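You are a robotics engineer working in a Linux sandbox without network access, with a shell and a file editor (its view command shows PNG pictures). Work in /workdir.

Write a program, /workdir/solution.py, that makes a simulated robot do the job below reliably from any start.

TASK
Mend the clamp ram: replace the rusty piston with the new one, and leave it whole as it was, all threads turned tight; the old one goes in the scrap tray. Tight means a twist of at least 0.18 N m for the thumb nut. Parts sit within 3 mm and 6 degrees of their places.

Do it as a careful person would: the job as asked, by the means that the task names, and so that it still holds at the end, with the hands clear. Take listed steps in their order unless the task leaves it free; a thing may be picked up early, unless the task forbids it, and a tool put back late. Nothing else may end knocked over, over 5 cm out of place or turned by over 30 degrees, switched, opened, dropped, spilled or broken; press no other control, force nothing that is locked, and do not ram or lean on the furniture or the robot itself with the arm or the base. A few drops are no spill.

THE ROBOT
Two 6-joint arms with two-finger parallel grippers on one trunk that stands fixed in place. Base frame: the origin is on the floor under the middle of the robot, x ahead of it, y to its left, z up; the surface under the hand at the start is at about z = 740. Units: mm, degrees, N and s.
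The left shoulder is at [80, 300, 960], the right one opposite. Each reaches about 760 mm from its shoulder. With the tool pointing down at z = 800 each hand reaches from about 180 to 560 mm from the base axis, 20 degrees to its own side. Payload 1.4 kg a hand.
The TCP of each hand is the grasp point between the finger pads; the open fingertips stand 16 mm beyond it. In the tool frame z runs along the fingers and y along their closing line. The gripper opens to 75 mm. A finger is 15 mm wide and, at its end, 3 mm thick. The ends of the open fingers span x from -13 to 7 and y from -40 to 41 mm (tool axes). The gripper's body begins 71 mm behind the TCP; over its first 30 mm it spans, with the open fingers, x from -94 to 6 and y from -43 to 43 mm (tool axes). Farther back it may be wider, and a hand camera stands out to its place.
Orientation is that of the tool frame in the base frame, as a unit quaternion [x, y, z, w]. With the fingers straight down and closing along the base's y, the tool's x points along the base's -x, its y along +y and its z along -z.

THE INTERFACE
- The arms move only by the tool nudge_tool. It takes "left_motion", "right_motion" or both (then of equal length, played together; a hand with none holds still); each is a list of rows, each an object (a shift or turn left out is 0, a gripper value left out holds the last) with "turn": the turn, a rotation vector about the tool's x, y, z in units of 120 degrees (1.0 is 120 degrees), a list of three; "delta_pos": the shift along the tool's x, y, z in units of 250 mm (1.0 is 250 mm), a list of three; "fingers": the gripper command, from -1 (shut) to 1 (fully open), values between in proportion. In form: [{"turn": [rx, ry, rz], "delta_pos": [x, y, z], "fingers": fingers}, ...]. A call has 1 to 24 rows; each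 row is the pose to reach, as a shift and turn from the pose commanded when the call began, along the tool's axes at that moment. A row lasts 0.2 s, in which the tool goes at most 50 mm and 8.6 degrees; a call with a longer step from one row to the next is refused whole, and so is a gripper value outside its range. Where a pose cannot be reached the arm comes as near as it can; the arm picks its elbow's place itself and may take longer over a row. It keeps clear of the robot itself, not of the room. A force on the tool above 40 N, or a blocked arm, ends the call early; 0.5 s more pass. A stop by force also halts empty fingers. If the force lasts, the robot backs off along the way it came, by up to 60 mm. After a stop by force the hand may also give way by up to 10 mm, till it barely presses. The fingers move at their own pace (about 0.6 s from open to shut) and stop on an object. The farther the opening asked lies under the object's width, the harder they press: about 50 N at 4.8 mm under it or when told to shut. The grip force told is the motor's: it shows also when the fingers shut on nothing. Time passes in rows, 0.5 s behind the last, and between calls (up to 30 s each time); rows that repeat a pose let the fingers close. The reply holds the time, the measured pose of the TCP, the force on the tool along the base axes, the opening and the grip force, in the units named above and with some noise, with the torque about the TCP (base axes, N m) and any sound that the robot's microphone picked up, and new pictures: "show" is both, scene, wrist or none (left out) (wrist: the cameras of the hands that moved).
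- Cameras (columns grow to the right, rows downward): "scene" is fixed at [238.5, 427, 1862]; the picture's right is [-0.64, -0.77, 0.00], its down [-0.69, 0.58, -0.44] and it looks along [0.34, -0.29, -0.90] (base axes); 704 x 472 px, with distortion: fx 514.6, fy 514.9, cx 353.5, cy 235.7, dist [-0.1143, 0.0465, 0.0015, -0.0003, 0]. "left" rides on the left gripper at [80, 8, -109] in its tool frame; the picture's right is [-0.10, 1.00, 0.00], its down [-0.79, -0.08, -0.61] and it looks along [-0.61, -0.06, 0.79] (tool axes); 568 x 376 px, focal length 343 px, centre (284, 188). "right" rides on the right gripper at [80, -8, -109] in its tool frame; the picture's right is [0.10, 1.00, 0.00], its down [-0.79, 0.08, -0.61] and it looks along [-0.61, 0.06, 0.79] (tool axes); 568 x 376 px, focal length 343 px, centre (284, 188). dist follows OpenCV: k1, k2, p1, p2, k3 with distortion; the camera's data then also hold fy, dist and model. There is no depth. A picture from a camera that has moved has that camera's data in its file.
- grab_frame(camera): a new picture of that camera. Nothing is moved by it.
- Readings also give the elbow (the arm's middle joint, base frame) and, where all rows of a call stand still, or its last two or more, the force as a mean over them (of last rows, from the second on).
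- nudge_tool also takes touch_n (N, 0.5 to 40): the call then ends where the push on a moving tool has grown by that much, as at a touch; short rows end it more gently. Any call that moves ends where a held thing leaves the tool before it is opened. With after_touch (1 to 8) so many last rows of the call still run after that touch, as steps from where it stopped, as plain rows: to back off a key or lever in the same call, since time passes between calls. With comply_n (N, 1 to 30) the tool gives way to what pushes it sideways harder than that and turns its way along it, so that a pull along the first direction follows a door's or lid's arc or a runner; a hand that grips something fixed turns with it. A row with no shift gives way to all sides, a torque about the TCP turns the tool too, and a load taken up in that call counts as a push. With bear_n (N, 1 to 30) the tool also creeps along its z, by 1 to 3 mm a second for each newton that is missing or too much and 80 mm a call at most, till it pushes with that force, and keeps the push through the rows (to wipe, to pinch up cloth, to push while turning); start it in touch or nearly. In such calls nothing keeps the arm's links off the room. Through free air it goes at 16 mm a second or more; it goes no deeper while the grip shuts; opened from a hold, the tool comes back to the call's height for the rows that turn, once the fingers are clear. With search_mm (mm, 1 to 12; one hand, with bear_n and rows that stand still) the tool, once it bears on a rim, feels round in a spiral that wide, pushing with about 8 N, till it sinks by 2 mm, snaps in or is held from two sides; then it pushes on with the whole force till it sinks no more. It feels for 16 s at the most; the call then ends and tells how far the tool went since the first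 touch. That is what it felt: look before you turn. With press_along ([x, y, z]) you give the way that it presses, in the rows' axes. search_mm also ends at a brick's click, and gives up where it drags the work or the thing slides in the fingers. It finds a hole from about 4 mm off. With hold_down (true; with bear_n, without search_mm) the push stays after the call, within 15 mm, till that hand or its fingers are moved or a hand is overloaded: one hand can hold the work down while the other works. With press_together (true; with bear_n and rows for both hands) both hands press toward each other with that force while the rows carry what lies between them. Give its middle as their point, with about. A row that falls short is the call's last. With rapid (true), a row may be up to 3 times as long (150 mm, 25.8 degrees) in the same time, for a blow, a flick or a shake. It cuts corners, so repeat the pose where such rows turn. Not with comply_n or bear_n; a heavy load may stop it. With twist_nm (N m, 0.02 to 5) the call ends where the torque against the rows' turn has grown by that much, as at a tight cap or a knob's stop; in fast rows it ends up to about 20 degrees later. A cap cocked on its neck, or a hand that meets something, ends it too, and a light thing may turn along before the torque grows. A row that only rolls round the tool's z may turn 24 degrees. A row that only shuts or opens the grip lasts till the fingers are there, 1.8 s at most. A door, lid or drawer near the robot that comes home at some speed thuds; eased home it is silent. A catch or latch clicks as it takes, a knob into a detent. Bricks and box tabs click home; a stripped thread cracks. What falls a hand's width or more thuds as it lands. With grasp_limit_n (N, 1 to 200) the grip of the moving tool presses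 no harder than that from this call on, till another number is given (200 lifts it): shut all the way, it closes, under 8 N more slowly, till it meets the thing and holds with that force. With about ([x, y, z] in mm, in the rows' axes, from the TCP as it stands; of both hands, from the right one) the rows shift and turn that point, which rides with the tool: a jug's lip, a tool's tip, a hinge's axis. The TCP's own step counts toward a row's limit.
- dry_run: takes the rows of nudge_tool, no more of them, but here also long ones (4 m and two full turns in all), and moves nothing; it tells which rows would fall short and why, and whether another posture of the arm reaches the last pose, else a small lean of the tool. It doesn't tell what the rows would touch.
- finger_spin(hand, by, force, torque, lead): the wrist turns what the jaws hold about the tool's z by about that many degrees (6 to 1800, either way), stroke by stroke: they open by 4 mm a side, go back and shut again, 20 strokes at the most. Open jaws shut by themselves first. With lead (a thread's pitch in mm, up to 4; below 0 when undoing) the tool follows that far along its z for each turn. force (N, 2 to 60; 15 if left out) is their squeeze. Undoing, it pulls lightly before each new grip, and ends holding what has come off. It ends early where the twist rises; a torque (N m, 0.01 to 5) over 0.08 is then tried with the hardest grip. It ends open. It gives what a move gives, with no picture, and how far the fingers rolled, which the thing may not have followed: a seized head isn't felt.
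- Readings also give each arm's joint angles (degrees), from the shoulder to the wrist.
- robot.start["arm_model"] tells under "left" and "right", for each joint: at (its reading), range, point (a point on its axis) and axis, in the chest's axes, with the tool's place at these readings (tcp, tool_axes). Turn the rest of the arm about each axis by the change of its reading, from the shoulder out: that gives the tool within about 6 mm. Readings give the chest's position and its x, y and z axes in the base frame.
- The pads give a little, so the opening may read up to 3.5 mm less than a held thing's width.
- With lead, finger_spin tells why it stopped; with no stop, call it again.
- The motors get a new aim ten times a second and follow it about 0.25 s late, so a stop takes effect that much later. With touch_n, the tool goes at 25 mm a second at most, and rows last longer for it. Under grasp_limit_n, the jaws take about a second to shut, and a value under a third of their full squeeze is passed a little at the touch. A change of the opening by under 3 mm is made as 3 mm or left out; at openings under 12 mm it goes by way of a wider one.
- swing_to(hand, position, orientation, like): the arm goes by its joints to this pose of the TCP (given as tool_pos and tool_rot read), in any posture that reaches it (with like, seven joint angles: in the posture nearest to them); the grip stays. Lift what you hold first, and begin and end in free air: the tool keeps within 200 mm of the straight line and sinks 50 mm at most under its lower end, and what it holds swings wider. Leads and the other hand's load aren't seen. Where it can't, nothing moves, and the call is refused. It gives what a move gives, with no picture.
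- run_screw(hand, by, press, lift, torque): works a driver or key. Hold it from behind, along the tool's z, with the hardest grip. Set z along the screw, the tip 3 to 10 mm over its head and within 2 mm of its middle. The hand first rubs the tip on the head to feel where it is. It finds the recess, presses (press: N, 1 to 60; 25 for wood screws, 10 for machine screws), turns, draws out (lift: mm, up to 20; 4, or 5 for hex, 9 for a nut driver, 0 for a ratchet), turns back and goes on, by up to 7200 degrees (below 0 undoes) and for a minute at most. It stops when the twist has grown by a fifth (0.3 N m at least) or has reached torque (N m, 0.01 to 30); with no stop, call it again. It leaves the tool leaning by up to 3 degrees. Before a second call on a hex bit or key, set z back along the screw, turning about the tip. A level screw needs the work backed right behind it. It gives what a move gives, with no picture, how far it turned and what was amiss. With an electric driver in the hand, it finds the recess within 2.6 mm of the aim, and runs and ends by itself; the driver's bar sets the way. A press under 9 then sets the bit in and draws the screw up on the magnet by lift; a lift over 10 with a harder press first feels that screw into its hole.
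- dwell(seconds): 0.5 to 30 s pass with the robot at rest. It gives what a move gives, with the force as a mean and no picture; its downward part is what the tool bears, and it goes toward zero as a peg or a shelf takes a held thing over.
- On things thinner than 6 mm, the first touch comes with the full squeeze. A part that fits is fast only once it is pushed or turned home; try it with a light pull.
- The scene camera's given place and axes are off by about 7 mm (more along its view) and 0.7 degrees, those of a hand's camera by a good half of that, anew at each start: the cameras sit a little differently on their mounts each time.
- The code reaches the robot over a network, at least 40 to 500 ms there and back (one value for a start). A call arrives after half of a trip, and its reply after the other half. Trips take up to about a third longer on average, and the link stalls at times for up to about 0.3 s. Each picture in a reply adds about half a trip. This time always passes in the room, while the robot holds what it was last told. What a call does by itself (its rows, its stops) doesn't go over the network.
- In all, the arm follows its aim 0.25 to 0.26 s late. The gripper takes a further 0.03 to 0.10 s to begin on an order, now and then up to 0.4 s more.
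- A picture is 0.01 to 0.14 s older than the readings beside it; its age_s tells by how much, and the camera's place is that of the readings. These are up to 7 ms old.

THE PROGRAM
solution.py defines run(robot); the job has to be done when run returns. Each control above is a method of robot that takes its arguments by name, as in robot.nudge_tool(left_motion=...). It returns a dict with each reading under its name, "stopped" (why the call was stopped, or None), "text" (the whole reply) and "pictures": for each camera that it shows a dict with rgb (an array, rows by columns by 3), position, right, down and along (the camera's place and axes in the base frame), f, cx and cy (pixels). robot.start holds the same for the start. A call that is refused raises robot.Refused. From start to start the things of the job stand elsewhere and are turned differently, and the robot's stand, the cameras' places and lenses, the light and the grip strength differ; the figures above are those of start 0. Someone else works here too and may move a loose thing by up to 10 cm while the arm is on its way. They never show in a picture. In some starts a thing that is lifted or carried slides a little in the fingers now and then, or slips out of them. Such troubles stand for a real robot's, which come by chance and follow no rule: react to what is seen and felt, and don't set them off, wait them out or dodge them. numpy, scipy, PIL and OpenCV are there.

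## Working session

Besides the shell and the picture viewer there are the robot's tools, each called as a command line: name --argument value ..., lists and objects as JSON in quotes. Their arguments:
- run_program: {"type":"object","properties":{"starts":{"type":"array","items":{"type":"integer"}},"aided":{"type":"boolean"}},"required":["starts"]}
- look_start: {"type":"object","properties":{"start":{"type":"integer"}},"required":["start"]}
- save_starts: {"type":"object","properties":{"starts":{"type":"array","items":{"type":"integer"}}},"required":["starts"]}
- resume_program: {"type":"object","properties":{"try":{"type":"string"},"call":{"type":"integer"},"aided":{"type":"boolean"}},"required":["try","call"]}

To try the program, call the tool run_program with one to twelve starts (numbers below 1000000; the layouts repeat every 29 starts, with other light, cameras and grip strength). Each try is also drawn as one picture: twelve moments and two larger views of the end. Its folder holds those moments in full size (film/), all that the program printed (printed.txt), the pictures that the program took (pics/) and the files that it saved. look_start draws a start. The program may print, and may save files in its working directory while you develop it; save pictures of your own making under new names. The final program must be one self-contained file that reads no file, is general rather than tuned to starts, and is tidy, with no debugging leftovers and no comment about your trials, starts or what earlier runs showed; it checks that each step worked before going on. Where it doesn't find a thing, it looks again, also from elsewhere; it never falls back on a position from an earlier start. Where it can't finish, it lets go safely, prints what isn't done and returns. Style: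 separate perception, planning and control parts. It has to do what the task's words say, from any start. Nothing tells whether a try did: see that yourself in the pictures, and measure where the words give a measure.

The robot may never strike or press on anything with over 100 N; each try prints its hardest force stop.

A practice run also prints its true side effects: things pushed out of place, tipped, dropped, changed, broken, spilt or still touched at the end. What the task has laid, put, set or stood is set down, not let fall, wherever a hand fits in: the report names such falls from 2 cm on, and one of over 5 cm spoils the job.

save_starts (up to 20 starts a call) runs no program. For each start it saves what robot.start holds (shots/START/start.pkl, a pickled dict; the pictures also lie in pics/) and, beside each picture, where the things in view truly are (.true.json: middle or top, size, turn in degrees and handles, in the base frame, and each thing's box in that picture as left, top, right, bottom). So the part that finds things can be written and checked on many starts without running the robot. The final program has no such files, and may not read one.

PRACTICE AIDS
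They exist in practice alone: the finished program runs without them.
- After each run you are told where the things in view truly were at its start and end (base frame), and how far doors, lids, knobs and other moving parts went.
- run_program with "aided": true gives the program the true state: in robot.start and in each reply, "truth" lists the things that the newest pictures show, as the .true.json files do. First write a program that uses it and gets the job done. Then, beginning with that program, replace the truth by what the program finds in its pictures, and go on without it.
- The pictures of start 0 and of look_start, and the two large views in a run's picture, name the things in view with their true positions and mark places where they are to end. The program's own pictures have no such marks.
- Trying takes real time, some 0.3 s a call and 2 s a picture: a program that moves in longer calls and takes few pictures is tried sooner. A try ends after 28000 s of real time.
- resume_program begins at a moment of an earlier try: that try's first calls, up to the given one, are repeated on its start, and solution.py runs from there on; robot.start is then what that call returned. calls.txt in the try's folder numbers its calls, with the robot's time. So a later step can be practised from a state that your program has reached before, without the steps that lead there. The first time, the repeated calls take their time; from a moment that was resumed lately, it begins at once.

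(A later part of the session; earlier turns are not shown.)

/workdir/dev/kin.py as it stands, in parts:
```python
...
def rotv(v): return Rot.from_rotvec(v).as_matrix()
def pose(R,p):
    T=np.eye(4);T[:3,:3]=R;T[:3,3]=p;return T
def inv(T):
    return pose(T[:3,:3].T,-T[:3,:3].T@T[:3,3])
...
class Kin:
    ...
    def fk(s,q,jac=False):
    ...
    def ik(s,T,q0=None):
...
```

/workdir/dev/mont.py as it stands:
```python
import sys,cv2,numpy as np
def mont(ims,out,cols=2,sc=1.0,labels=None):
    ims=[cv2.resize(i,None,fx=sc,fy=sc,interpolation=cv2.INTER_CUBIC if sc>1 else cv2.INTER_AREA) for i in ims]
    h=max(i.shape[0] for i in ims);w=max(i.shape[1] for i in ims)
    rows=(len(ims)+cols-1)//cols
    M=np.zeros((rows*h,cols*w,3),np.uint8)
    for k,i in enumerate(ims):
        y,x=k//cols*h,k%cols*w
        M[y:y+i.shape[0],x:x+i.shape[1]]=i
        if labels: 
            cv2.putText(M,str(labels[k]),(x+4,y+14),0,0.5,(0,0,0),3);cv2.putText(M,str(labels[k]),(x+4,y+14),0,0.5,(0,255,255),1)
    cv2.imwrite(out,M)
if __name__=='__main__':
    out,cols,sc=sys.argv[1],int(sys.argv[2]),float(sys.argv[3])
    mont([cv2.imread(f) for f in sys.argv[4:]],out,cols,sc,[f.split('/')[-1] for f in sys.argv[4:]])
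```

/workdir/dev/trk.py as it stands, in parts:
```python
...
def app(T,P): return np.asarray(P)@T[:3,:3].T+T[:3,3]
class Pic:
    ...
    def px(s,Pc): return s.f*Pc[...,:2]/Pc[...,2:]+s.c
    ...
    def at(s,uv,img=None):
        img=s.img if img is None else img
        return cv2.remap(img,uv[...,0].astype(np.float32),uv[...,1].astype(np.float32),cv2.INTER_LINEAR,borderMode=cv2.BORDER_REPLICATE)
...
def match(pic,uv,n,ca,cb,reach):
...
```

View /tmp/a.png

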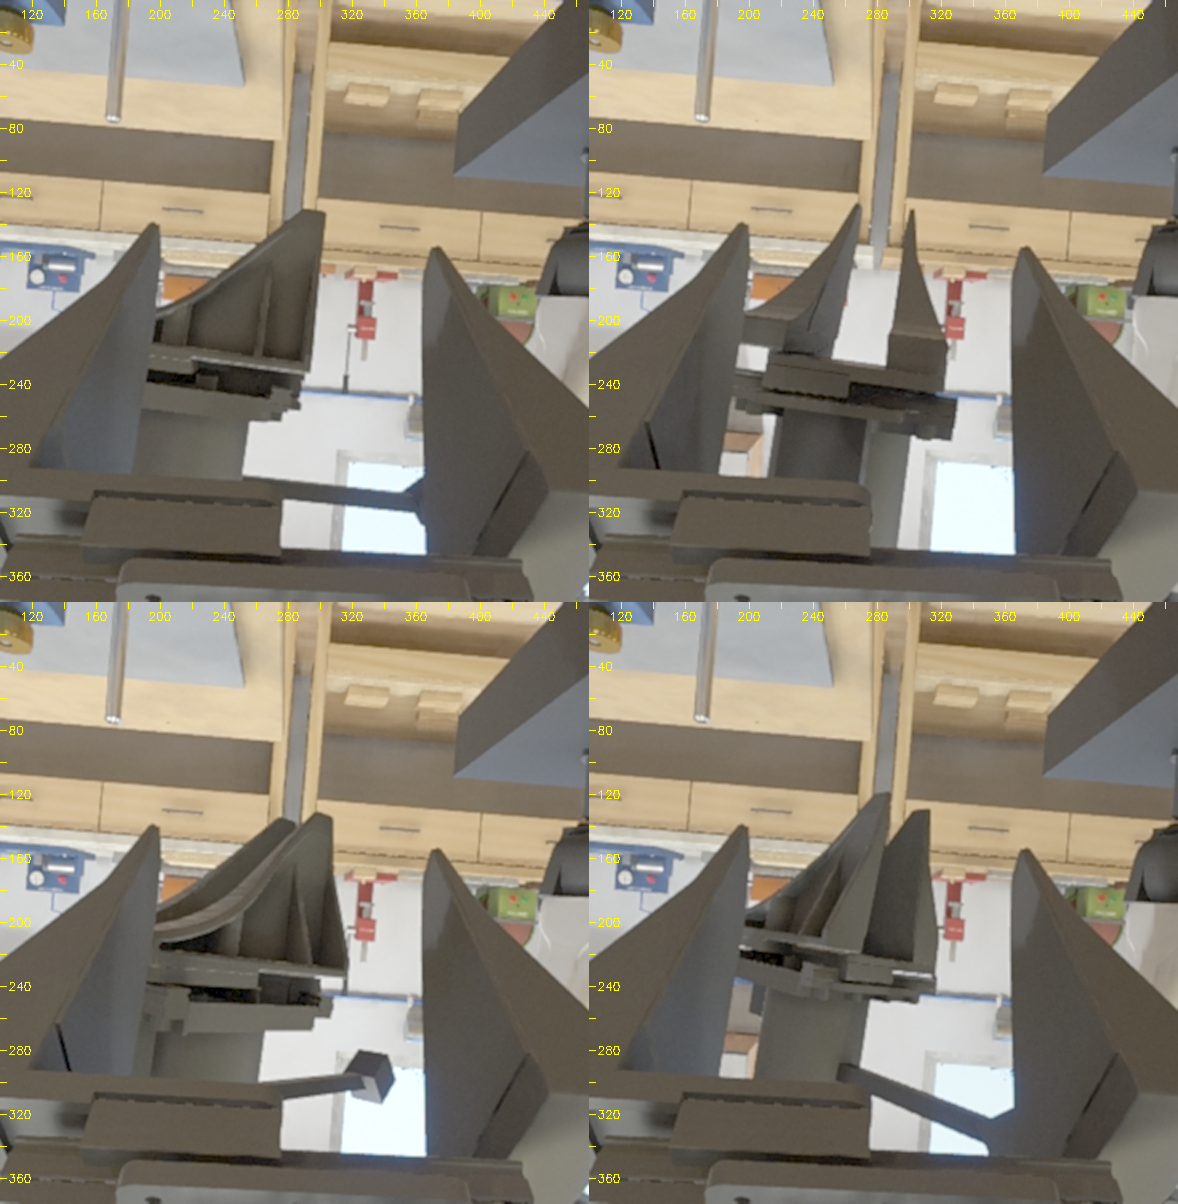

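```bash
cd /workdir/dev; python3 -c "
import pickle
log=pickle.load(open('../runs/006_start16/log.pkl','rb'))
r=log[2][2]
for k in r:
    if 'reach' in k or 'allow' in k: print(k,r[k])"
cat > k3.py <<'E'
from kin import *
import pickle
np.set_printoptions(suppress=True,linewidth=200,precision=2)
out=pickle.load(open('k1.pkl','rb'))
for run,(st,D) in out.items():
    K=Kin(st,'left');d=[x for x in D if x[1]=='left'];prev=None
    X=np.mean([inv(x[4])@x[3] for x in d],0);X[:3,:3]=Rot.from_matrix(X[:3,:3]).as_matrix()
    for x in d:
        q=K.ik(x[3]@inv(X),x[5])[0];qc=K.ik(x[7],q)[0]
        if prev is not None: print(x[0],'dcmd',qc-prev[1],'dq',q-prev[0],'lag',qc-q)
        prev=q,qc
    break
E
python3 k3.py
```

```text
left hand out of reach, approached as far as the arm can row 13 (row 13: the arm would meet the other arm; short by 0.0 mm and 9.0 degrees)
left joints allow a turn about the tool's z of [0.0, -170.0]
view dcmd [ 0.88  1.43 -1.96  0.53 -0.   30.88] dq [ 0.98  1.56 -1.95  0.76  0.02 30.67] lag [ 0.06  0.36 -0.18 -0.2  -0.21  0.34]
view dcmd [ 0.27  1.93 -2.71  0.77 -0.   30.27] dq [-0.05  1.91 -2.9   0.86 -0.12 30.  ] lag [ 0.38  0.38  0.01 -0.29 -0.09  0.61]
view dcmd [ -0.27  -1.93   2.71  -0.77   0.   -30.27] dq [ -0.07  -1.1    2.74  -1.07  -0.01 -29.51] lag [ 0.18 -0.45 -0.02  0.01 -0.08 -0.15]
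view dcmd [ -0.88  -1.42   1.95  -0.53   0.   -30.88] dq [ -0.5   -1.08   1.3   -0.15  -0.07 -30.88] lag [-0.19 -0.8   0.63 -0.37 -0.01 -0.15]
view dcmd [ -1.26  -0.54   0.73  -0.2   -0.   -31.26] dq [ -1.17  -0.93   1.28  -0.66  -0.05 -31.28] lag [-0.28 -0.41  0.09  0.1   0.04 -0.13]
view dcmd [ -1.27   0.5   -0.68   0.18  -0.   -31.27] dq [ -1.53   0.03  -0.62   0.46  -0.01 -31.41] lag [-0.02  0.07  0.03 -0.19  0.05  0.01]
view dcmd [ -0.9    1.4   -1.92   0.52   0.   -30.9 ] dq [ -0.62   1.1   -1.68   0.44  -0.06 -30.66] lag [-0.3   0.36 -0.21 -0.11  0.11 -0.23]
view dcmd [ -0.29   1.93  -2.7    0.77  -0.   -30.29] dq [ -0.31   1.41  -1.71  -0.01   0.01 -30.19] lag [-0.28  0.88 -1.21  0.67  0.1  -0.33]
view dcmd [-17.91 -11.65  17.79  -9.73 -19.69  12.71] dq [-18.28  -9.81  15.55  -8.26 -19.48  11.72] lag [ 0.09 -0.95  1.03 -0.8  -0.11  0.67]
view dcmd [ 10.41 -26.27  22.03 -10.48  11.49  56.12] dq [ 10.24 -26.87  22.43 -10.77  10.86  56.63] lag [ 0.27 -0.35  0.63 -0.51  0.53  0.15]
view dcmd [ 16.37   0.46  16.28 -27.38  16.48  37.91] dq [ 16.77  -0.79  16.51 -27.11  16.98  38.26] lag [-0.13  0.9   0.4  -0.77  0.02 -0.2 ]
view dcmd [  7.87 -19.31  22.97 -16.99   8.85   3.35] dq [  8.09 -17.85  22.67 -17.12   8.9    3.53] lag [-0.36 -0.56  0.7  -0.64 -0.03 -0.38]
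view dcmd [ 18.81  37.02 -49.2   50.65  12.66  64.46] dq [ 18.39  36.   -48.09  50.03  12.88  64.19] lag [ 0.06  0.46 -0.41 -0.02 -0.25 -0.11]
view dcmd [-27.63 -10.12 -11.09  15.37 -27.07 -66.85] dq [-27.29 -10.12 -10.72  14.99 -27.14 -66.53] lag [-0.28  0.46 -0.78  0.36 -0.18 -0.42]
view dcmd [ -5.02  26.08 -13.55  -2.9   -2.71  -4.79] dq [ -5.04  25.87 -14.09  -2.39  -2.51  -4.93] lag [-0.26  0.68 -0.24 -0.14 -0.38 -0.28]
small dcmd [-0.08  0.2  -0.27  0.07 -0.   -0.08] dq [-0.09  0.15 -0.17  0.03 -0.01 -0.06] lag [-0.25  0.73 -0.34 -0.11 -0.37 -0.3 ]
small dcmd [-0.08  0.2  -0.28  0.08  0.   -0.08] dq [-0.05  0.57 -0.39 -0.02  0.02 -0.05] lag [-0.28  0.37 -0.22 -0.01 -0.39 -0.33]
small dcmd [-0.08  0.2  -0.27  0.07 -0.   -0.08] dq [-0.   -0.01  0.   -0.01 -0.    0.  ] lag [-0.36  0.57 -0.49  0.06 -0.39 -0.42]
small dcmd [-0.16  0.4  -0.55  0.15 -0.   -0.16] dq [-0.27  0.41 -0.73  0.24 -0.01 -0.24] lag [-0.25  0.56 -0.31 -0.03 -0.37 -0.34]
small dcmd [ 0.16 -0.4   0.54 -0.14  0.    0.16] dq [ 0.05 -0.02  0.   -0.03 -0.    0.02] lag [-0.13  0.19  0.23 -0.13 -0.37 -0.19]
small dcmd [ 0.16 -0.4   0.54 -0.14  0.    0.16] dq [ 0.1   0.    0.4  -0.05  0.01  0.04] lag [-0.07 -0.21  0.37 -0.22 -0.39 -0.07]
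small dcmd [ 0.16 -0.39  0.54 -0.14 -0.    0.16] dq [ 0.13  0.02  0.02  0.11 -0.01  0.08] lag [-0.04 -0.63  0.88 -0.47 -0.37  0.01]
small dcmd [-0.27 -0.24  0.32 -0.08  0.   -0.27] dq [-0.23 -0.13  0.75 -0.2  -0.   -0.04] lag [-0.08 -0.73  0.45 -0.35 -0.37 -0.23]
small dcmd [-0.27 -0.23  0.31 -0.08  0.   -0.27] dq [-0.16 -0.05  0.01  0.05  0.02 -0.26] lag [-0.2  -0.91  0.76 -0.48 -0.39 -0.24]
small dcmd [ 0.27  0.23 -0.31  0.08 -0.    0.27] dq [ 0.06 -0.    0.01 -0.04 -0.    0.03] lag [ 0.02 -0.68  0.44 -0.36 -0.38  0.  ]
small dcmd [ 0.27  0.23 -0.32  0.08 -0.    0.27] dq [ 0.25 -0.05  0.06 -0.03 -0.01  0.06] lag [ 0.04 -0.39  0.06 -0.25 -0.37  0.21]
small dcmd [-0.    0.   -0.46  0.45 -0.   -0.  ] dq [-0.05  0.01 -0.02  0.04 -0.   -0.  ] lag [ 0.09 -0.4  -0.38  0.16 -0.37  0.22]
small dcmd [ 0.    0.01 -0.47  0.46  0.    0.  ] dq [ 0.06  0.03 -0.35  0.38  0.    0.05] lag [ 0.03 -0.42 -0.49  0.24 -0.38  0.17]
small dcmd [ 0.   -0.01  0.93 -0.91  0.    0.  ] dq [-0.02 -0.03  0.23 -0.61 -0.01  0.02] lag [ 0.05 -0.4   0.21 -0.07 -0.36  0.15]
small dcmd [ 0.   -0.01  0.93 -0.91 -0.   -0.  ] dq [ 0.02 -0.05  1.25 -1.01 -0.01  0.02] lag [ 0.03 -0.36 -0.12  0.03 -0.35  0.12]
```

```bash
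cd /workdir/dev; cat > fing.py <<'E'
from trk import *
from mont import mont
import pickle
from scipy.optimize import least_squares
from scipy.sparse import lil_matrix
np.set_printoptions(suppress=True,linewidth=200,precision=2)
data=[];X0={'left':[],'right':[]};groups=[]
def M(r,h): return pose(Rot.from_quat(r[h+'_tool_rot']).as_matrix(),r[h+'_tool_pos'])
for i in range(29):
    s=pickle.load(open(f'../shots/{i}/start.pkl','rb'))
    for h in X0:
        p=Pic(s['pictures'][h]);X0[h].append(inv(M(s,h))@p.T);data.append((len(groups),p,s[h+'_grip_width']));groups.append(h)
for h in X0:
    A=np.array(X0[h]);X0[h]=pose(Rot.from_matrix(A[:,:3,:3]).mean().as_matrix(),A[:,:3,3].mean(0));print(h,A[:,:3,3].std(0),np.round(X0[h],4).tolist())
for run in('005_start12','005_start2','006_start16'):
    for t,h,r in pickle.load(open(f'../runs/{run}/log.pkl','rb')):
        if t=='finger' and r[h+'_grip_width']>20: data.append((len(groups),Pic(r['pictures'][h]),r[h+'_grip_width']));hh=h
    groups.append(hh)
ZO=np.array([16,8,0,-8,-20,-32,-42,-52.]);ZI=np.array([16,8,0,-10,-20,-30.])
V=np.vstack([np.c_[np.full(8,5.5),[3,5,8,12.5,21,29,33.5,36],ZO],np.c_[[-3,-11,-19,-29,-40,-54],np.zeros(6),ZI],[[5.5,0.5,16]]])
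SEG=[(i+1,i) for i in range(7)]+[(0,14),(14,8)]+[(i,i+1) for i in range(8,13)]
tt=np.array([.15,.38,.62,.85])
def pts(V,w):
    P=np.vstack([V[a]+(V[b]-V[a])*tt[:,None] for a,b in SEG]);D=np.vstack([np.tile(V[b]-V[a],(4,1)) for a,b in SEG])
    P=P+[0,w/2,0];return np.vstack([P,P*[1,-1,1]]),np.vstack([D,-D*[1,-1,1]])
def Xg(g,x): return pose(X0[groups[g]][:3,:3]@rotv(x[3:]/100),X0[groups[g]][:3,3]+x[:3])
xs=np.zeros((len(groups),6))
for g,p,w in data:
    if w<70: continue
    P,_=pts(V,w);m=np.zeros((376,568),np.float32);uv=p.px(app(inv(Xg(g,np.zeros(6))),P))
    for u in(uv[:len(uv)//2],uv[len(uv)//2:]): cv2.fillPoly(m,[np.int32(u)],1)
    m=m-cv2.GaussianBlur(m,(0,0),5);m[270:]=0
    c=cv2.matchTemplate(np.pad(-np.log(p.img.mean(2)+10),30,mode='edge'),m-m.mean(),cv2.TM_CCORR);j,i=np.unravel_index(c.argmax(),c.shape)
    xs[g,:3]=-X0[groups[g]][:3,:3]@np.array([i-30,j-30,0])*135/p.f
V0=V.copy()
for it,reach in enumerate([10,8,6,5,4,3,2,2]):
    obs=[]
    for g,p,w in data:
        P,D=pts(V,w);T=inv(Xg(g,xs[g]));uv=p.px(app(T,P));t=p.px(app(T,P+.01*D))-uv;n=np.c_[-t[:,1],t[:,0]];n/=np.linalg.norm(n,axis=1)[:,None]
        off,q=match(p,uv,n,np.full(len(P),'x'),np.full(len(P),'x'),reach);u=uv+off[:,None]*n
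        pol=p.at((u+2*n)[None])[0].sum(1)-p.at((u-2*n)[None])[0].sum(1)
        if it==0 and g==0: print(np.sign(pol))
        q*=(uv[:,1]<300)&(uv[:,0]>5)&(uv[:,0]<562)&(np.abs(pol)>30);obs.append((u,n,np.sqrt(q)))
    def res(x):
        Vv=V.copy();Vv[:,:2]=x[:30].reshape(-1,2);xx=x[30:].reshape(-1,6);o=[]
        for (g,p,w),(u,n,q) in zip(data,obs): o.append(((p.px(app(inv(Xg(g,xx[g])),pts(Vv,w)[0]))-u)*n).sum(1)*q)
        return np.r_[np.concatenate(o),(xx*[.15,.15,.15,.8,.8,.8]).ravel(),(Vv-V0)[:,:2].ravel()*.1]
    N=len(obs[0][0]);Sp=lil_matrix((N*len(data)+xs.size+30,30+xs.size))
    for k,(g,p,w) in enumerate(data): Sp[k*N:k*N+N,:30]=1;Sp[k*N:k*N+N,30+6*g:36+6*g]=1
    for k in range(xs.size):Sp[N*len(data)+k,30+k]=1
    for k in range(30):Sp[N*len(data)+xs.size+k,k]=1
    r=least_squares(res,np.r_[V[:,:2].ravel(),xs.ravel()],jac_sparsity=Sp,loss='cauchy',f_scale=reach/4,max_nfev=15,x_scale='jac')
    V[:,:2]=r.x[:30].reshape(-1,2);xs=r.x[30:].reshape(-1,6)
    e=r.fun[:N*len(data)];print(reach,np.median(np.abs(e[e!=0])))
print(V);
for h in X0: a=xs[[i for i,g in enumerate(groups) if g==h]];print(h,a.mean(0),a.std(0))
print(xs[-3:])
pickle.dump((V,xs,X0),open('fing.pkl','wb'))
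ims=[]
for k in(0,1,7,60):
    g,p,w=data[k];im=cv2.resize((255*(p.rgb[...,::-1]/255)**.6).astype(np.uint8),None,fx=2,fy=2)
    for u in p.px(app(inv(Xg(g,xs[g])),pts(V,w)[0])): cv2.circle(im,tuple(np.int32(u*2+1)),1,(0,255,0),-1)
    ims.append(im[240:680,200:950])
mont(ims,'/tmp/a.png')
E
time python3 fing.py
```

```text
left [0.51 0.25 0.7 ] [[-0.0973, -0.7871, -0.6091, 80.0372], [0.9953, -0.0768, -0.0598, 7.8599], [0.0003, -0.6121, 0.7908, -108.9134], [0.0, 0.0, 0.0, 1.0]]
right [0.43 0.53 0.17] [[0.0976, -0.787, -0.6092, 80.1381], [0.9952, 0.0772, 0.0597, -7.6364], [0.0, -0.6121, 0.7908, -109.4554], [0.0, 0.0, 0.0, 1.0]]
[ 1.  1.  1.  1.  1.  1.  1.  1.  1.  1.  1.  1. -1. -1. -1.  1. -1. -1.  1.  1.  1. -1.  1.  1. -1. -1.  1.  1.  1.  1.  1.  1.  1.  1.  1.  1.  1.  1.  1.  1.  1.  1.  1.  1.  1.  1.  1.  1.  1.
  1.  1.  1.  1.  1.  1.  1.  1.  1.  1.  1. -1.  1.  1.  1.  1.  1.  1.  1. -1.  1. -1. -1. -1. -1. -1. -1. -1.  1.  1.  1.  1.  1.  1.  1.  1.  1.  1.  1.  1.  1.  1.  1.  1.  1.  1.  1.  1.  1.
  1.  1.  1.  1.  1.  1.  1.  1.  1.  1.  1.  1.  1.  1.]
10 0.5390372707274527
8 0.36524193562783713
6 0.2800437299531357
5 0.2482504393659893
4 0.22664120173706148
3 0.20170420596266278
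2 0.17145994795180855
2 0.1636848677470344
[[  6.77   1.95  16.  ]
 [  5.55   4.4    8.  ]
 [  1.48   8.79   0.  ]
 [  5.58  14.24  -8.  ]
 [  5.24  19.78 -20.  ]
 [  4.26  26.15 -32.  ]
 [  3.9   30.62 -42.  ]
 [  4.44  34.02 -52.  ]
 [ -4.41  -0.51  16.  ]
 [-13.45  -0.1    8.  ]
 [-19.78  -0.1    0.  ]
 [-28.75   0.41 -10.  ]
 [-37.53   0.97 -20.  ]
 [-49.13   2.1  -30.  ]
 [  6.    -0.51  16.  ]]
left [-1.72 -1.22 -1.55 -0.09  0.12 -0.2 ] [4.9  2.75 4.01 1.32 0.17 0.66]
right [-0.93  0.28 -0.39 -0.58 -0.07  0.46] [5.49 2.58 5.16 1.24 0.18 0.91]
[[-7.33 -3.12 -3.4   0.25  0.09 -0.91]
 [-5.58  1.05 -2.55 -0.06  0.13 -0.37]
 [ 1.87 -0.77 -3.2   0.58  0.06  0.13]]
real	0m44.538s
user	0m44.249s
sys	0m0.408s
```

View /tmp/a.png

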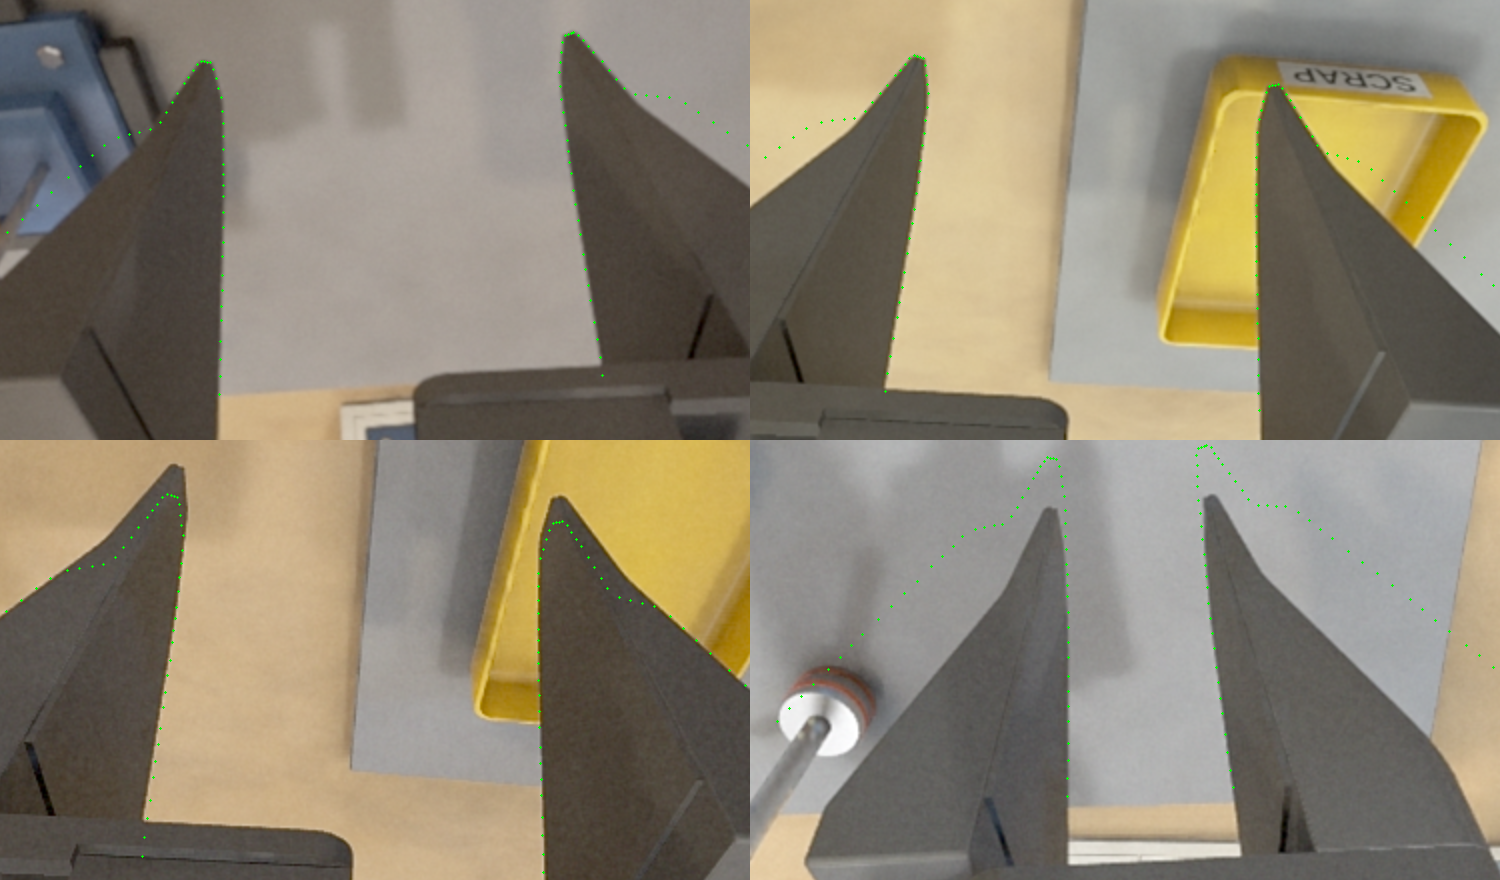

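```bash
cd /workdir/dev; python3 - <<'E'
from trk import *
import pickle
from scipy.optimize import least_squares
V,xs,X0=pickle.load(open('fing.pkl','rb'));X=X0['left'].copy()
f=342.7;c=np.array([283.5,187.5])
def px(X,P): P=app(inv(X),P);return f*P[:,:2]/P[:,2:]+c
def r(x):
    Y=X.copy();Y[:3,3]+=x;return (px(Y,[[6,-38.5,16],[6,38.5,16],[6,0,16]])-[[197,158],[387,143],[290,150]]).ravel()
o=least_squares(r,np.zeros(3));print(o.x,o.fun);X[:3,3]+=o.x
for uv in [(185,175),(170,198),(110,255),(56,307),(39,335),(405,164),(421,184),(480,228),(530,262),(560,300)]:
    d=X[:3,:3]@np.r_[(np.array(uv)-c)/f,1];t=(5.5-X[0,3])/d[0];P=X[:3,3]+t*d;print(uv,np.round(P,1),abs(P[1])-37.5)
E
```

```text
[-1.21111299 -3.46281338  6.23723869] [-0.10802072  0.22994121 -0.17265285 -0.64144284  0.28182531  0.42609651]
(185, 175) [  5.5 -41.1   5.2] 3.630023496493962
(170, 198) [  5.5 -43.4  -8.5] 5.894830115547151
(110, 255) [  5.5 -55.  -33.9] 17.464887000892332
(56, 307) [  5.5 -62.5 -51. ] 25.00412043305522
(39, 335) [  5.5 -62.6 -58.7] 25.11908544311467
(405, 164) [ 5.5 41.5  0.9] 3.9990889833072174
(421, 184) [  5.5  43.4 -11.4] 5.882680492192989
(480, 228) [  5.5  52.9 -33.2] 15.44567278895596
(530, 262) [  5.5  59.5 -45.9] 22.04212425021906
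(560, 300) [  5.5  60.1 -56.9] 22.551216369982683
```

```bash
cd /workdir/dev; python3 - <<'E'
s=open('fing.py').read()
s=s.replace("ZO=np.array([16,8,0,-8,-20,-32,-42,-52.])","ZO=np.array([16,8,0,-10,-20,-32,-42,-49.])").replace("[3,5,8,12.5,21,29,33.5,36]","[2,3.2,4.4,5.9,10.2,15.8,20.5,23.7]").replace("[-3,-11,-19,-29,-40,-54]","[-4.4,-13.4,-19.8,-28.7,-37.5,-49]")
s=s.replace("q*=(uv[:,1]<300)","q*=(pol>0)&(uv[:,1]<300)").replace("if it==0 and g==0: print(np.sign(pol))","").replace("(Vv-V0)[:,:2].ravel()*.1]","((Vv-V0)[:,:2]*np.c_[[3]*8+[.1]*6+[1],[.1]*15]).ravel()]")
open('fing.py','w').write(s)
E
time python3 fing.py
```

```text
left [0.51 0.25 0.7 ] [[-0.0973, -0.7871, -0.6091, 80.0372], [0.9953, -0.0768, -0.0598, 7.8599], [0.0003, -0.6121, 0.7908, -108.9134], [0.0, 0.0, 0.0, 1.0]]
right [0.43 0.53 0.17] [[0.0976, -0.787, -0.6092, 80.1381], [0.9952, 0.0772, 0.0597, -7.6364], [0.0, -0.6121, 0.7908, -109.4554], [0.0, 0.0, 0.0, 1.0]]
10 0.7317960082307717
8 0.34719393943072036
6 0.23844344927016337
5 0.2112848777960548
4 0.19556532755189504
3 0.18196338528792133
2 0.1666228632530806
2 0.15781932433904144
[[  7.58   2.39  16.  ]
 [  4.78   6.18   8.  ]
 [  5.36   7.04   0.  ]
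 [  5.1    9.51 -10.  ]
 [  5.04  14.02 -20.  ]
 [  6.61  17.25 -32.  ]
 [  6.44  21.73 -42.  ]
 [  6.58  24.28 -49.  ]
 [ -3.57  -0.06  16.  ]
 [-12.54   0.23   8.  ]
 [-19.48   0.35   0.  ]
 [-28.37   1.02 -10.  ]
 [-37.13   1.56 -20.  ]
 [-45.42   2.15 -30.  ]
 [  6.8   -0.09  16.  ]]
left [ 1.87 -1.02  0.41 -0.22  0.13 -0.29] [2.57 2.69 3.23 0.22 0.17 0.35]
right [ 1.68 -0.06  0.47 -0.2  -0.04  0.23] [3.22 2.65 3.13 0.3  0.22 0.51]
[[ 1.19 -3.34  4.63 -0.12  0.32 -0.73]
 [ 1.32  1.6   3.13 -0.24 -0.15 -0.24]
 [ 4.3  -1.05 -4.49  0.13  0.13  0.1 ]]
real	0m46.387s
user	0m46.329s
sys	0m0.248s
```

View /tmp/a.png

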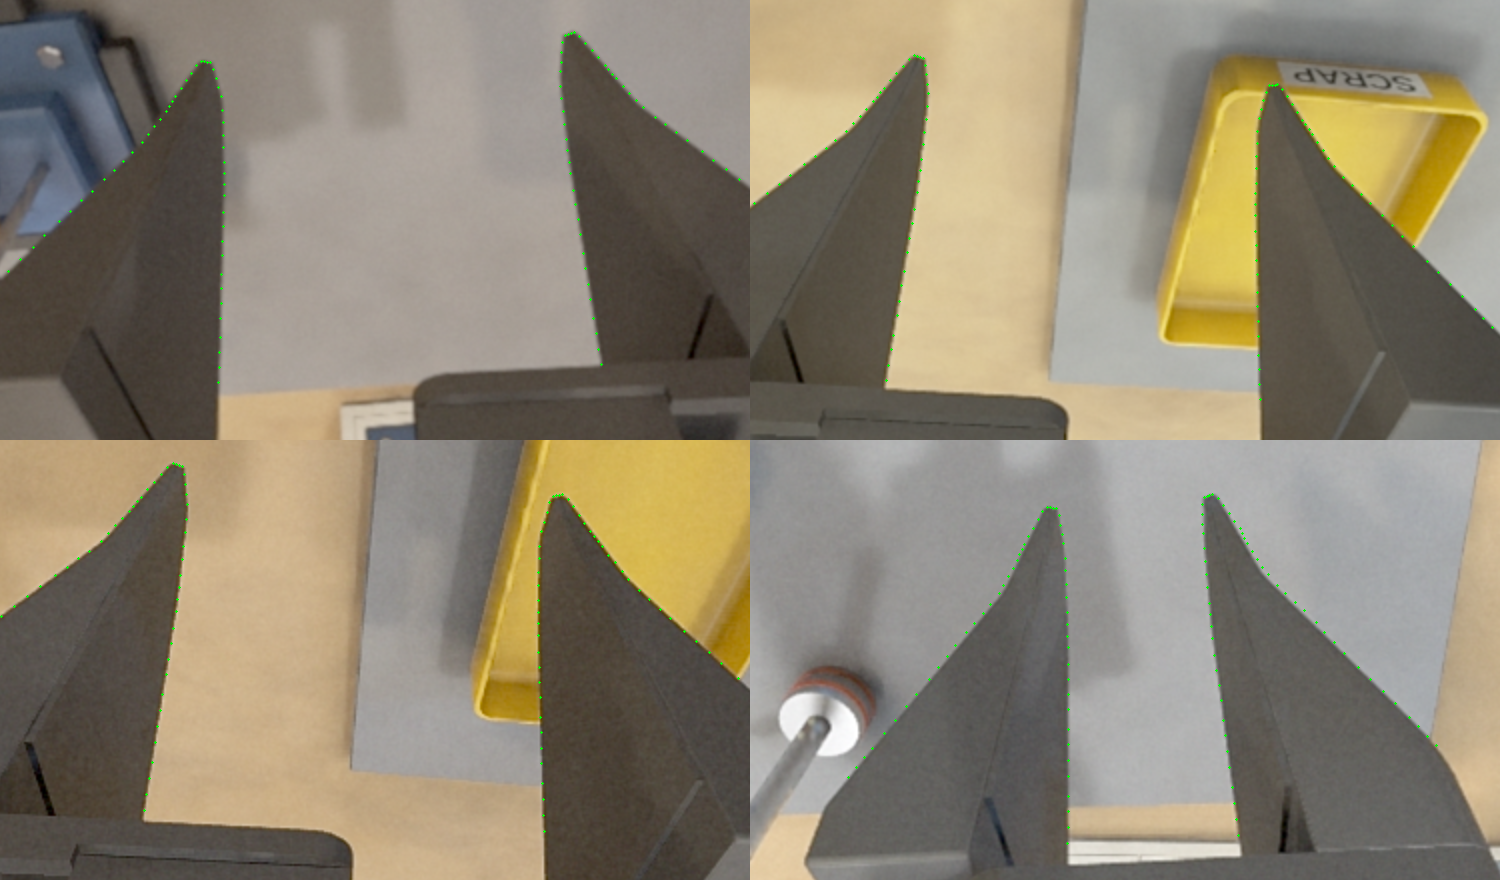

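```bash
cd /workdir/dev; python3 - <<'E'
s=open('fing.py').read()
a=s.index("    def res(x):");b=s.index("print(V);")
s=s[:a]+'''    def mk(v):
        Vv=V.copy();Vv[:8,0]=v[0];Vv[14,0]=v[0];Vv[:8,1]=v[1:9];Vv[8:14,:2]=v[9:21].reshape(-1,2);Vv[14,1]=v[21];return Vv
    v=np.r_[V[0,0],V[:8,1],V[8:14,:2].ravel(),V[14,1]]
    if it==0: v0=v.copy()
    for k in range(4):
        NN=22+xs.size;pw=np.r_[[.01]*22,np.tile([1/9,1/9,1/9,4,4,4],len(xs))];H=np.diag(pw);b=-pw*np.r_[v-v0,xs.ravel()];E=[]
        for (g,p,w),(u,n,q) in zip(data,obs):
            f=lambda v,x:((p.px(app(inv(Xg(g,x)),pts(mk(v),w)[0]))-u)*n).sum(1)
            r=f(v,xs[g]);J=np.array([(f(v+d[:22],xs[g]+d[22:])-r)/.01 for d in np.eye(28)*.01]).T
            ww=q*q/(1+(r/(reach/4))**2)*(4 if g>57 else 1);ix=np.r_[0:22,22+6*g:28+6*g];H[np.ix_(ix,ix)]+=J.T@(J*ww[:,None]);b[ix]-=J.T@(ww*r);E.append(r[q>0])
        d=np.linalg.solve(H,b);v=v+d[:22];xs=xs+d[22:].reshape(-1,6)
    V=mk(v);print(reach,np.median(np.abs(np.concatenate(E))))
'''+s[b:]
open('fing.py','w').write(s)
E
time python3 fing.py | tail -24
```

```text
4 0.08721905830789585
3 0.0862862686603594
2 0.08621984725191953
2 0.0855258226849859
[[  6.     2.74  16.  ]
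 [  6.     4.19   8.  ]
 [  6.     5.64   0.  ]
 [  6.     7.36 -10.  ]
 [  6.    11.42 -20.  ]
 [  6.    16.49 -32.  ]
 [  6.    20.71 -42.  ]
 [  6.    23.49 -49.  ]
 [ -4.78  -0.03  16.  ]
 [-12.74   0.07   8.  ]
 [-19.68   0.17   0.  ]
 [-29.04   0.9  -10.  ]
 [-38.03   1.5  -20.  ]
 [-46.8    2.07 -30.  ]
 [  6.    -0.03  16.  ]]
left [ 0.08 -0.66  0.8  -0.03 -0.03 -0.11] [2.85 2.47 3.34 0.25 0.18 0.3 ]
right [-0.08 -0.19  0.7   0.07  0.08  0.1 ] [3.49 2.44 3.48 0.33 0.2  0.4 ]
[[-0.39 -3.44  4.14  0.24  0.35 -0.7 ]
 [-0.17  1.4   2.75  0.01 -0.05 -0.18]
 [ 2.93 -0.52 -4.76  0.27 -0.17  0.1 ]]
real	0m10.907s
user	0m10.969s
sys	0m0.124s
```

```bash
cd /workdir/dev; cat > k4.py <<'E'
from kin import *
import pickle
np.set_printoptions(suppress=True,linewidth=200,precision=2)
for run in('005_start12','005_start2'):
    log=pickle.load(open(f'../runs/{run}/log.pkl','rb'));st=log[0][2];K=Kin(st,'left');A=[];B=[]
    for t,h,r in log[1:]:
        if h!='left':continue
        qj=np.array(r['left_joint angles'])[K.idx]
        M=pose(Rot.from_quat(r['left_tool_rot']).as_matrix(),r['left_tool_pos'])
        q=K.ik(M,qj)[0];qc=K.ik(r['cmd'],q)[0];T,J,P=K.fk(q,True)
        tau=J[:3].T@np.array(r['left_contact_force'])/1000+J[3:].T@np.array(r['left_torque'])
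        A.append(qc-qj);B.append(tau)
        if run[-2:]=='12' and t=='small': print(qj,q-qj,'lag',qc-qj,'tau',tau)
    A=np.array(A);B=np.array(B)
    for j in range(6):
        c=np.polyfit(np.radians(A[:,j]),-B[:,j],1);print(j,c,np.std(np.polyval(c,np.radians(A[:,j]))+B[:,j]).round(3),B[:,j].std().round(3))
E
python3 k4.py
```

```text
[31.  19.1 83.1 77.6 90.4 11. ] [-0.06  0.02 -0.05 -0.01 -0.06  0.02] lag [-0.33  0.7  -0.34 -0.16 -0.4  -0.32] tau [ 0.21  0.51  1.28  0.83 -0.04  0.05]
[30.9 19.6 82.7 77.5 90.4 11. ] [ 0.01  0.04  0.02  0.05  0.01 -0.01] lag [-0.3   0.41 -0.22  0.01 -0.4  -0.4 ] tau [ 0.66  0.73  1.51  0.88 -0.26  0.05]
[30.9 19.6 82.7 77.5 90.4 11. ] [ 0.    0.06 -0.    0.06  0.01 -0.02] lag [-0.39  0.6  -0.48  0.08 -0.4  -0.48] tau [ 0.23  0.62  1.49  0.91 -0.04  0.03]
[30.6 20.1 81.9 77.8 90.4 10.7] [ 0.02  0.03 -0.07  0.04  0.05 -0.  ] lag [-0.24  0.51 -0.24 -0.07 -0.4  -0.34] tau [-0.16  0.58  1.41  0.89  0.12  0.03]
[30.7 20.  81.9 77.8 90.4 10.7] [-0.05  0.02  0.04 -0.1  -0.02  0.03] lag [-0.18  0.21  0.3  -0.21 -0.4  -0.18] tau [ 0.36 -0.29 -0.19  0.04 -0.13  0.04]
[30.8 20.  82.3 77.7 90.4 10.8] [-0.04 -0.08  0.13 -0.03 -0.03 -0.07] lag [-0.12 -0.19  0.44 -0.25 -0.4  -0.12] tau [-0.41 -0.51 -1.74 -1.27  0.2  -0.02]
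[30.9 20.  82.5 77.8 90.4 10.9] [-0.03  0.11 -0.12 -0.01 -0.01 -0.06] lag [-0.06 -0.58  0.78 -0.49 -0.4  -0.06] tau [-0.18 -0.34 -0.9  -0.61  0.14 -0.02]
[30.7 19.9 83.1 77.6 90.4 10.8] [-0.06 -0.09  0.2  -0.18  0.02  0.04] lag [-0.13 -0.72  0.5  -0.37 -0.39 -0.23] tau [-0.04 -0.29 -1.77 -1.47  0.04  0.09]
[30.5 19.8 83.2 77.6 90.4 10.6] [ 0.02 -0.    0.02  0.01 -0.02 -0.11] lag [-0.21 -0.85  0.71 -0.45 -0.39 -0.31] tau [ 0.07 -0.14 -1.04 -0.88 -0.04  0.11]
[30.6 19.8 83.2 77.6 90.4 10.6] [-0.03  0.05 -0.02  0.01 -0.02 -0.06] lag [-0.04 -0.62  0.4  -0.37 -0.4  -0.03] tau [ 0.1  -0.16 -0.69 -0.52 -0.02  0.02]
[30.8 19.8 83.2 77.6 90.4 10.6] [ 0.03 -0.06  0.08 -0.09  0.02 -0.05] lag [ 0.04 -0.38  0.08 -0.29 -0.4   0.24] tau [ 0.08 -0.03 -0.28 -0.2  -0.   -0.06]
[30.7 19.8 83.2 77.6 90.4 10.6] [ 0.08 -0.09  0.09 -0.08  0.02  0.04] lag [ 0.14 -0.38 -0.38  0.16 -0.4   0.24] tau [ 0.24  0.32  0.44  0.16 -0.06  0.03]
[30.8 19.8 82.9 78.  90.4 10.7] [-0.02 -0.07  0.1  -0.09 -0.02 -0.06] lag [ 0.04 -0.37 -0.55  0.22 -0.4   0.14] tau [-0.07  0.57  0.63  0.13  0.08 -0.02]
[30.8 19.8 83.1 77.4 90.4 10.7] [ 0.03  0.02 -0.03 -0.01 -0.01 -0.01] lag [ 0.04 -0.38  0.18 -0.09 -0.4   0.14] tau [ 0.03 -0.14 -0.7  -0.56  0.01 -0.01]
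[30.8 19.8 84.3 76.4 90.4 10.7] [ 0.03  0.11 -0.16  0.08  0.02 -0.01] lag [ 0.04 -0.4  -0.1  -0.   -0.4   0.14] tau [-0.23 -0.33 -0.88 -0.58  0.14 -0.05]
0 [33.54  0.08] 0.24 0.264
1 [-23.56  -0.09] 0.304 0.373
2 [96.54 -0.19] 0.679 1.061
3 [-66.93  -0.23] 0.642 0.762
4 [ 0.71 -0.01] 0.153 0.153
5 [13.43  0.02] 0.081 0.103
0 [8.13 0.01] 0.194 0.195
1 [-16.13  -0.15] 0.323 0.367
2 [99.53 -0.18] 0.497 0.997
3 [-107.46   -0.23] 0.461 0.706
4 [ 5.73 -0.  ] 0.11 0.112
5 [11.71  0.  ] 0.064 0.085
```

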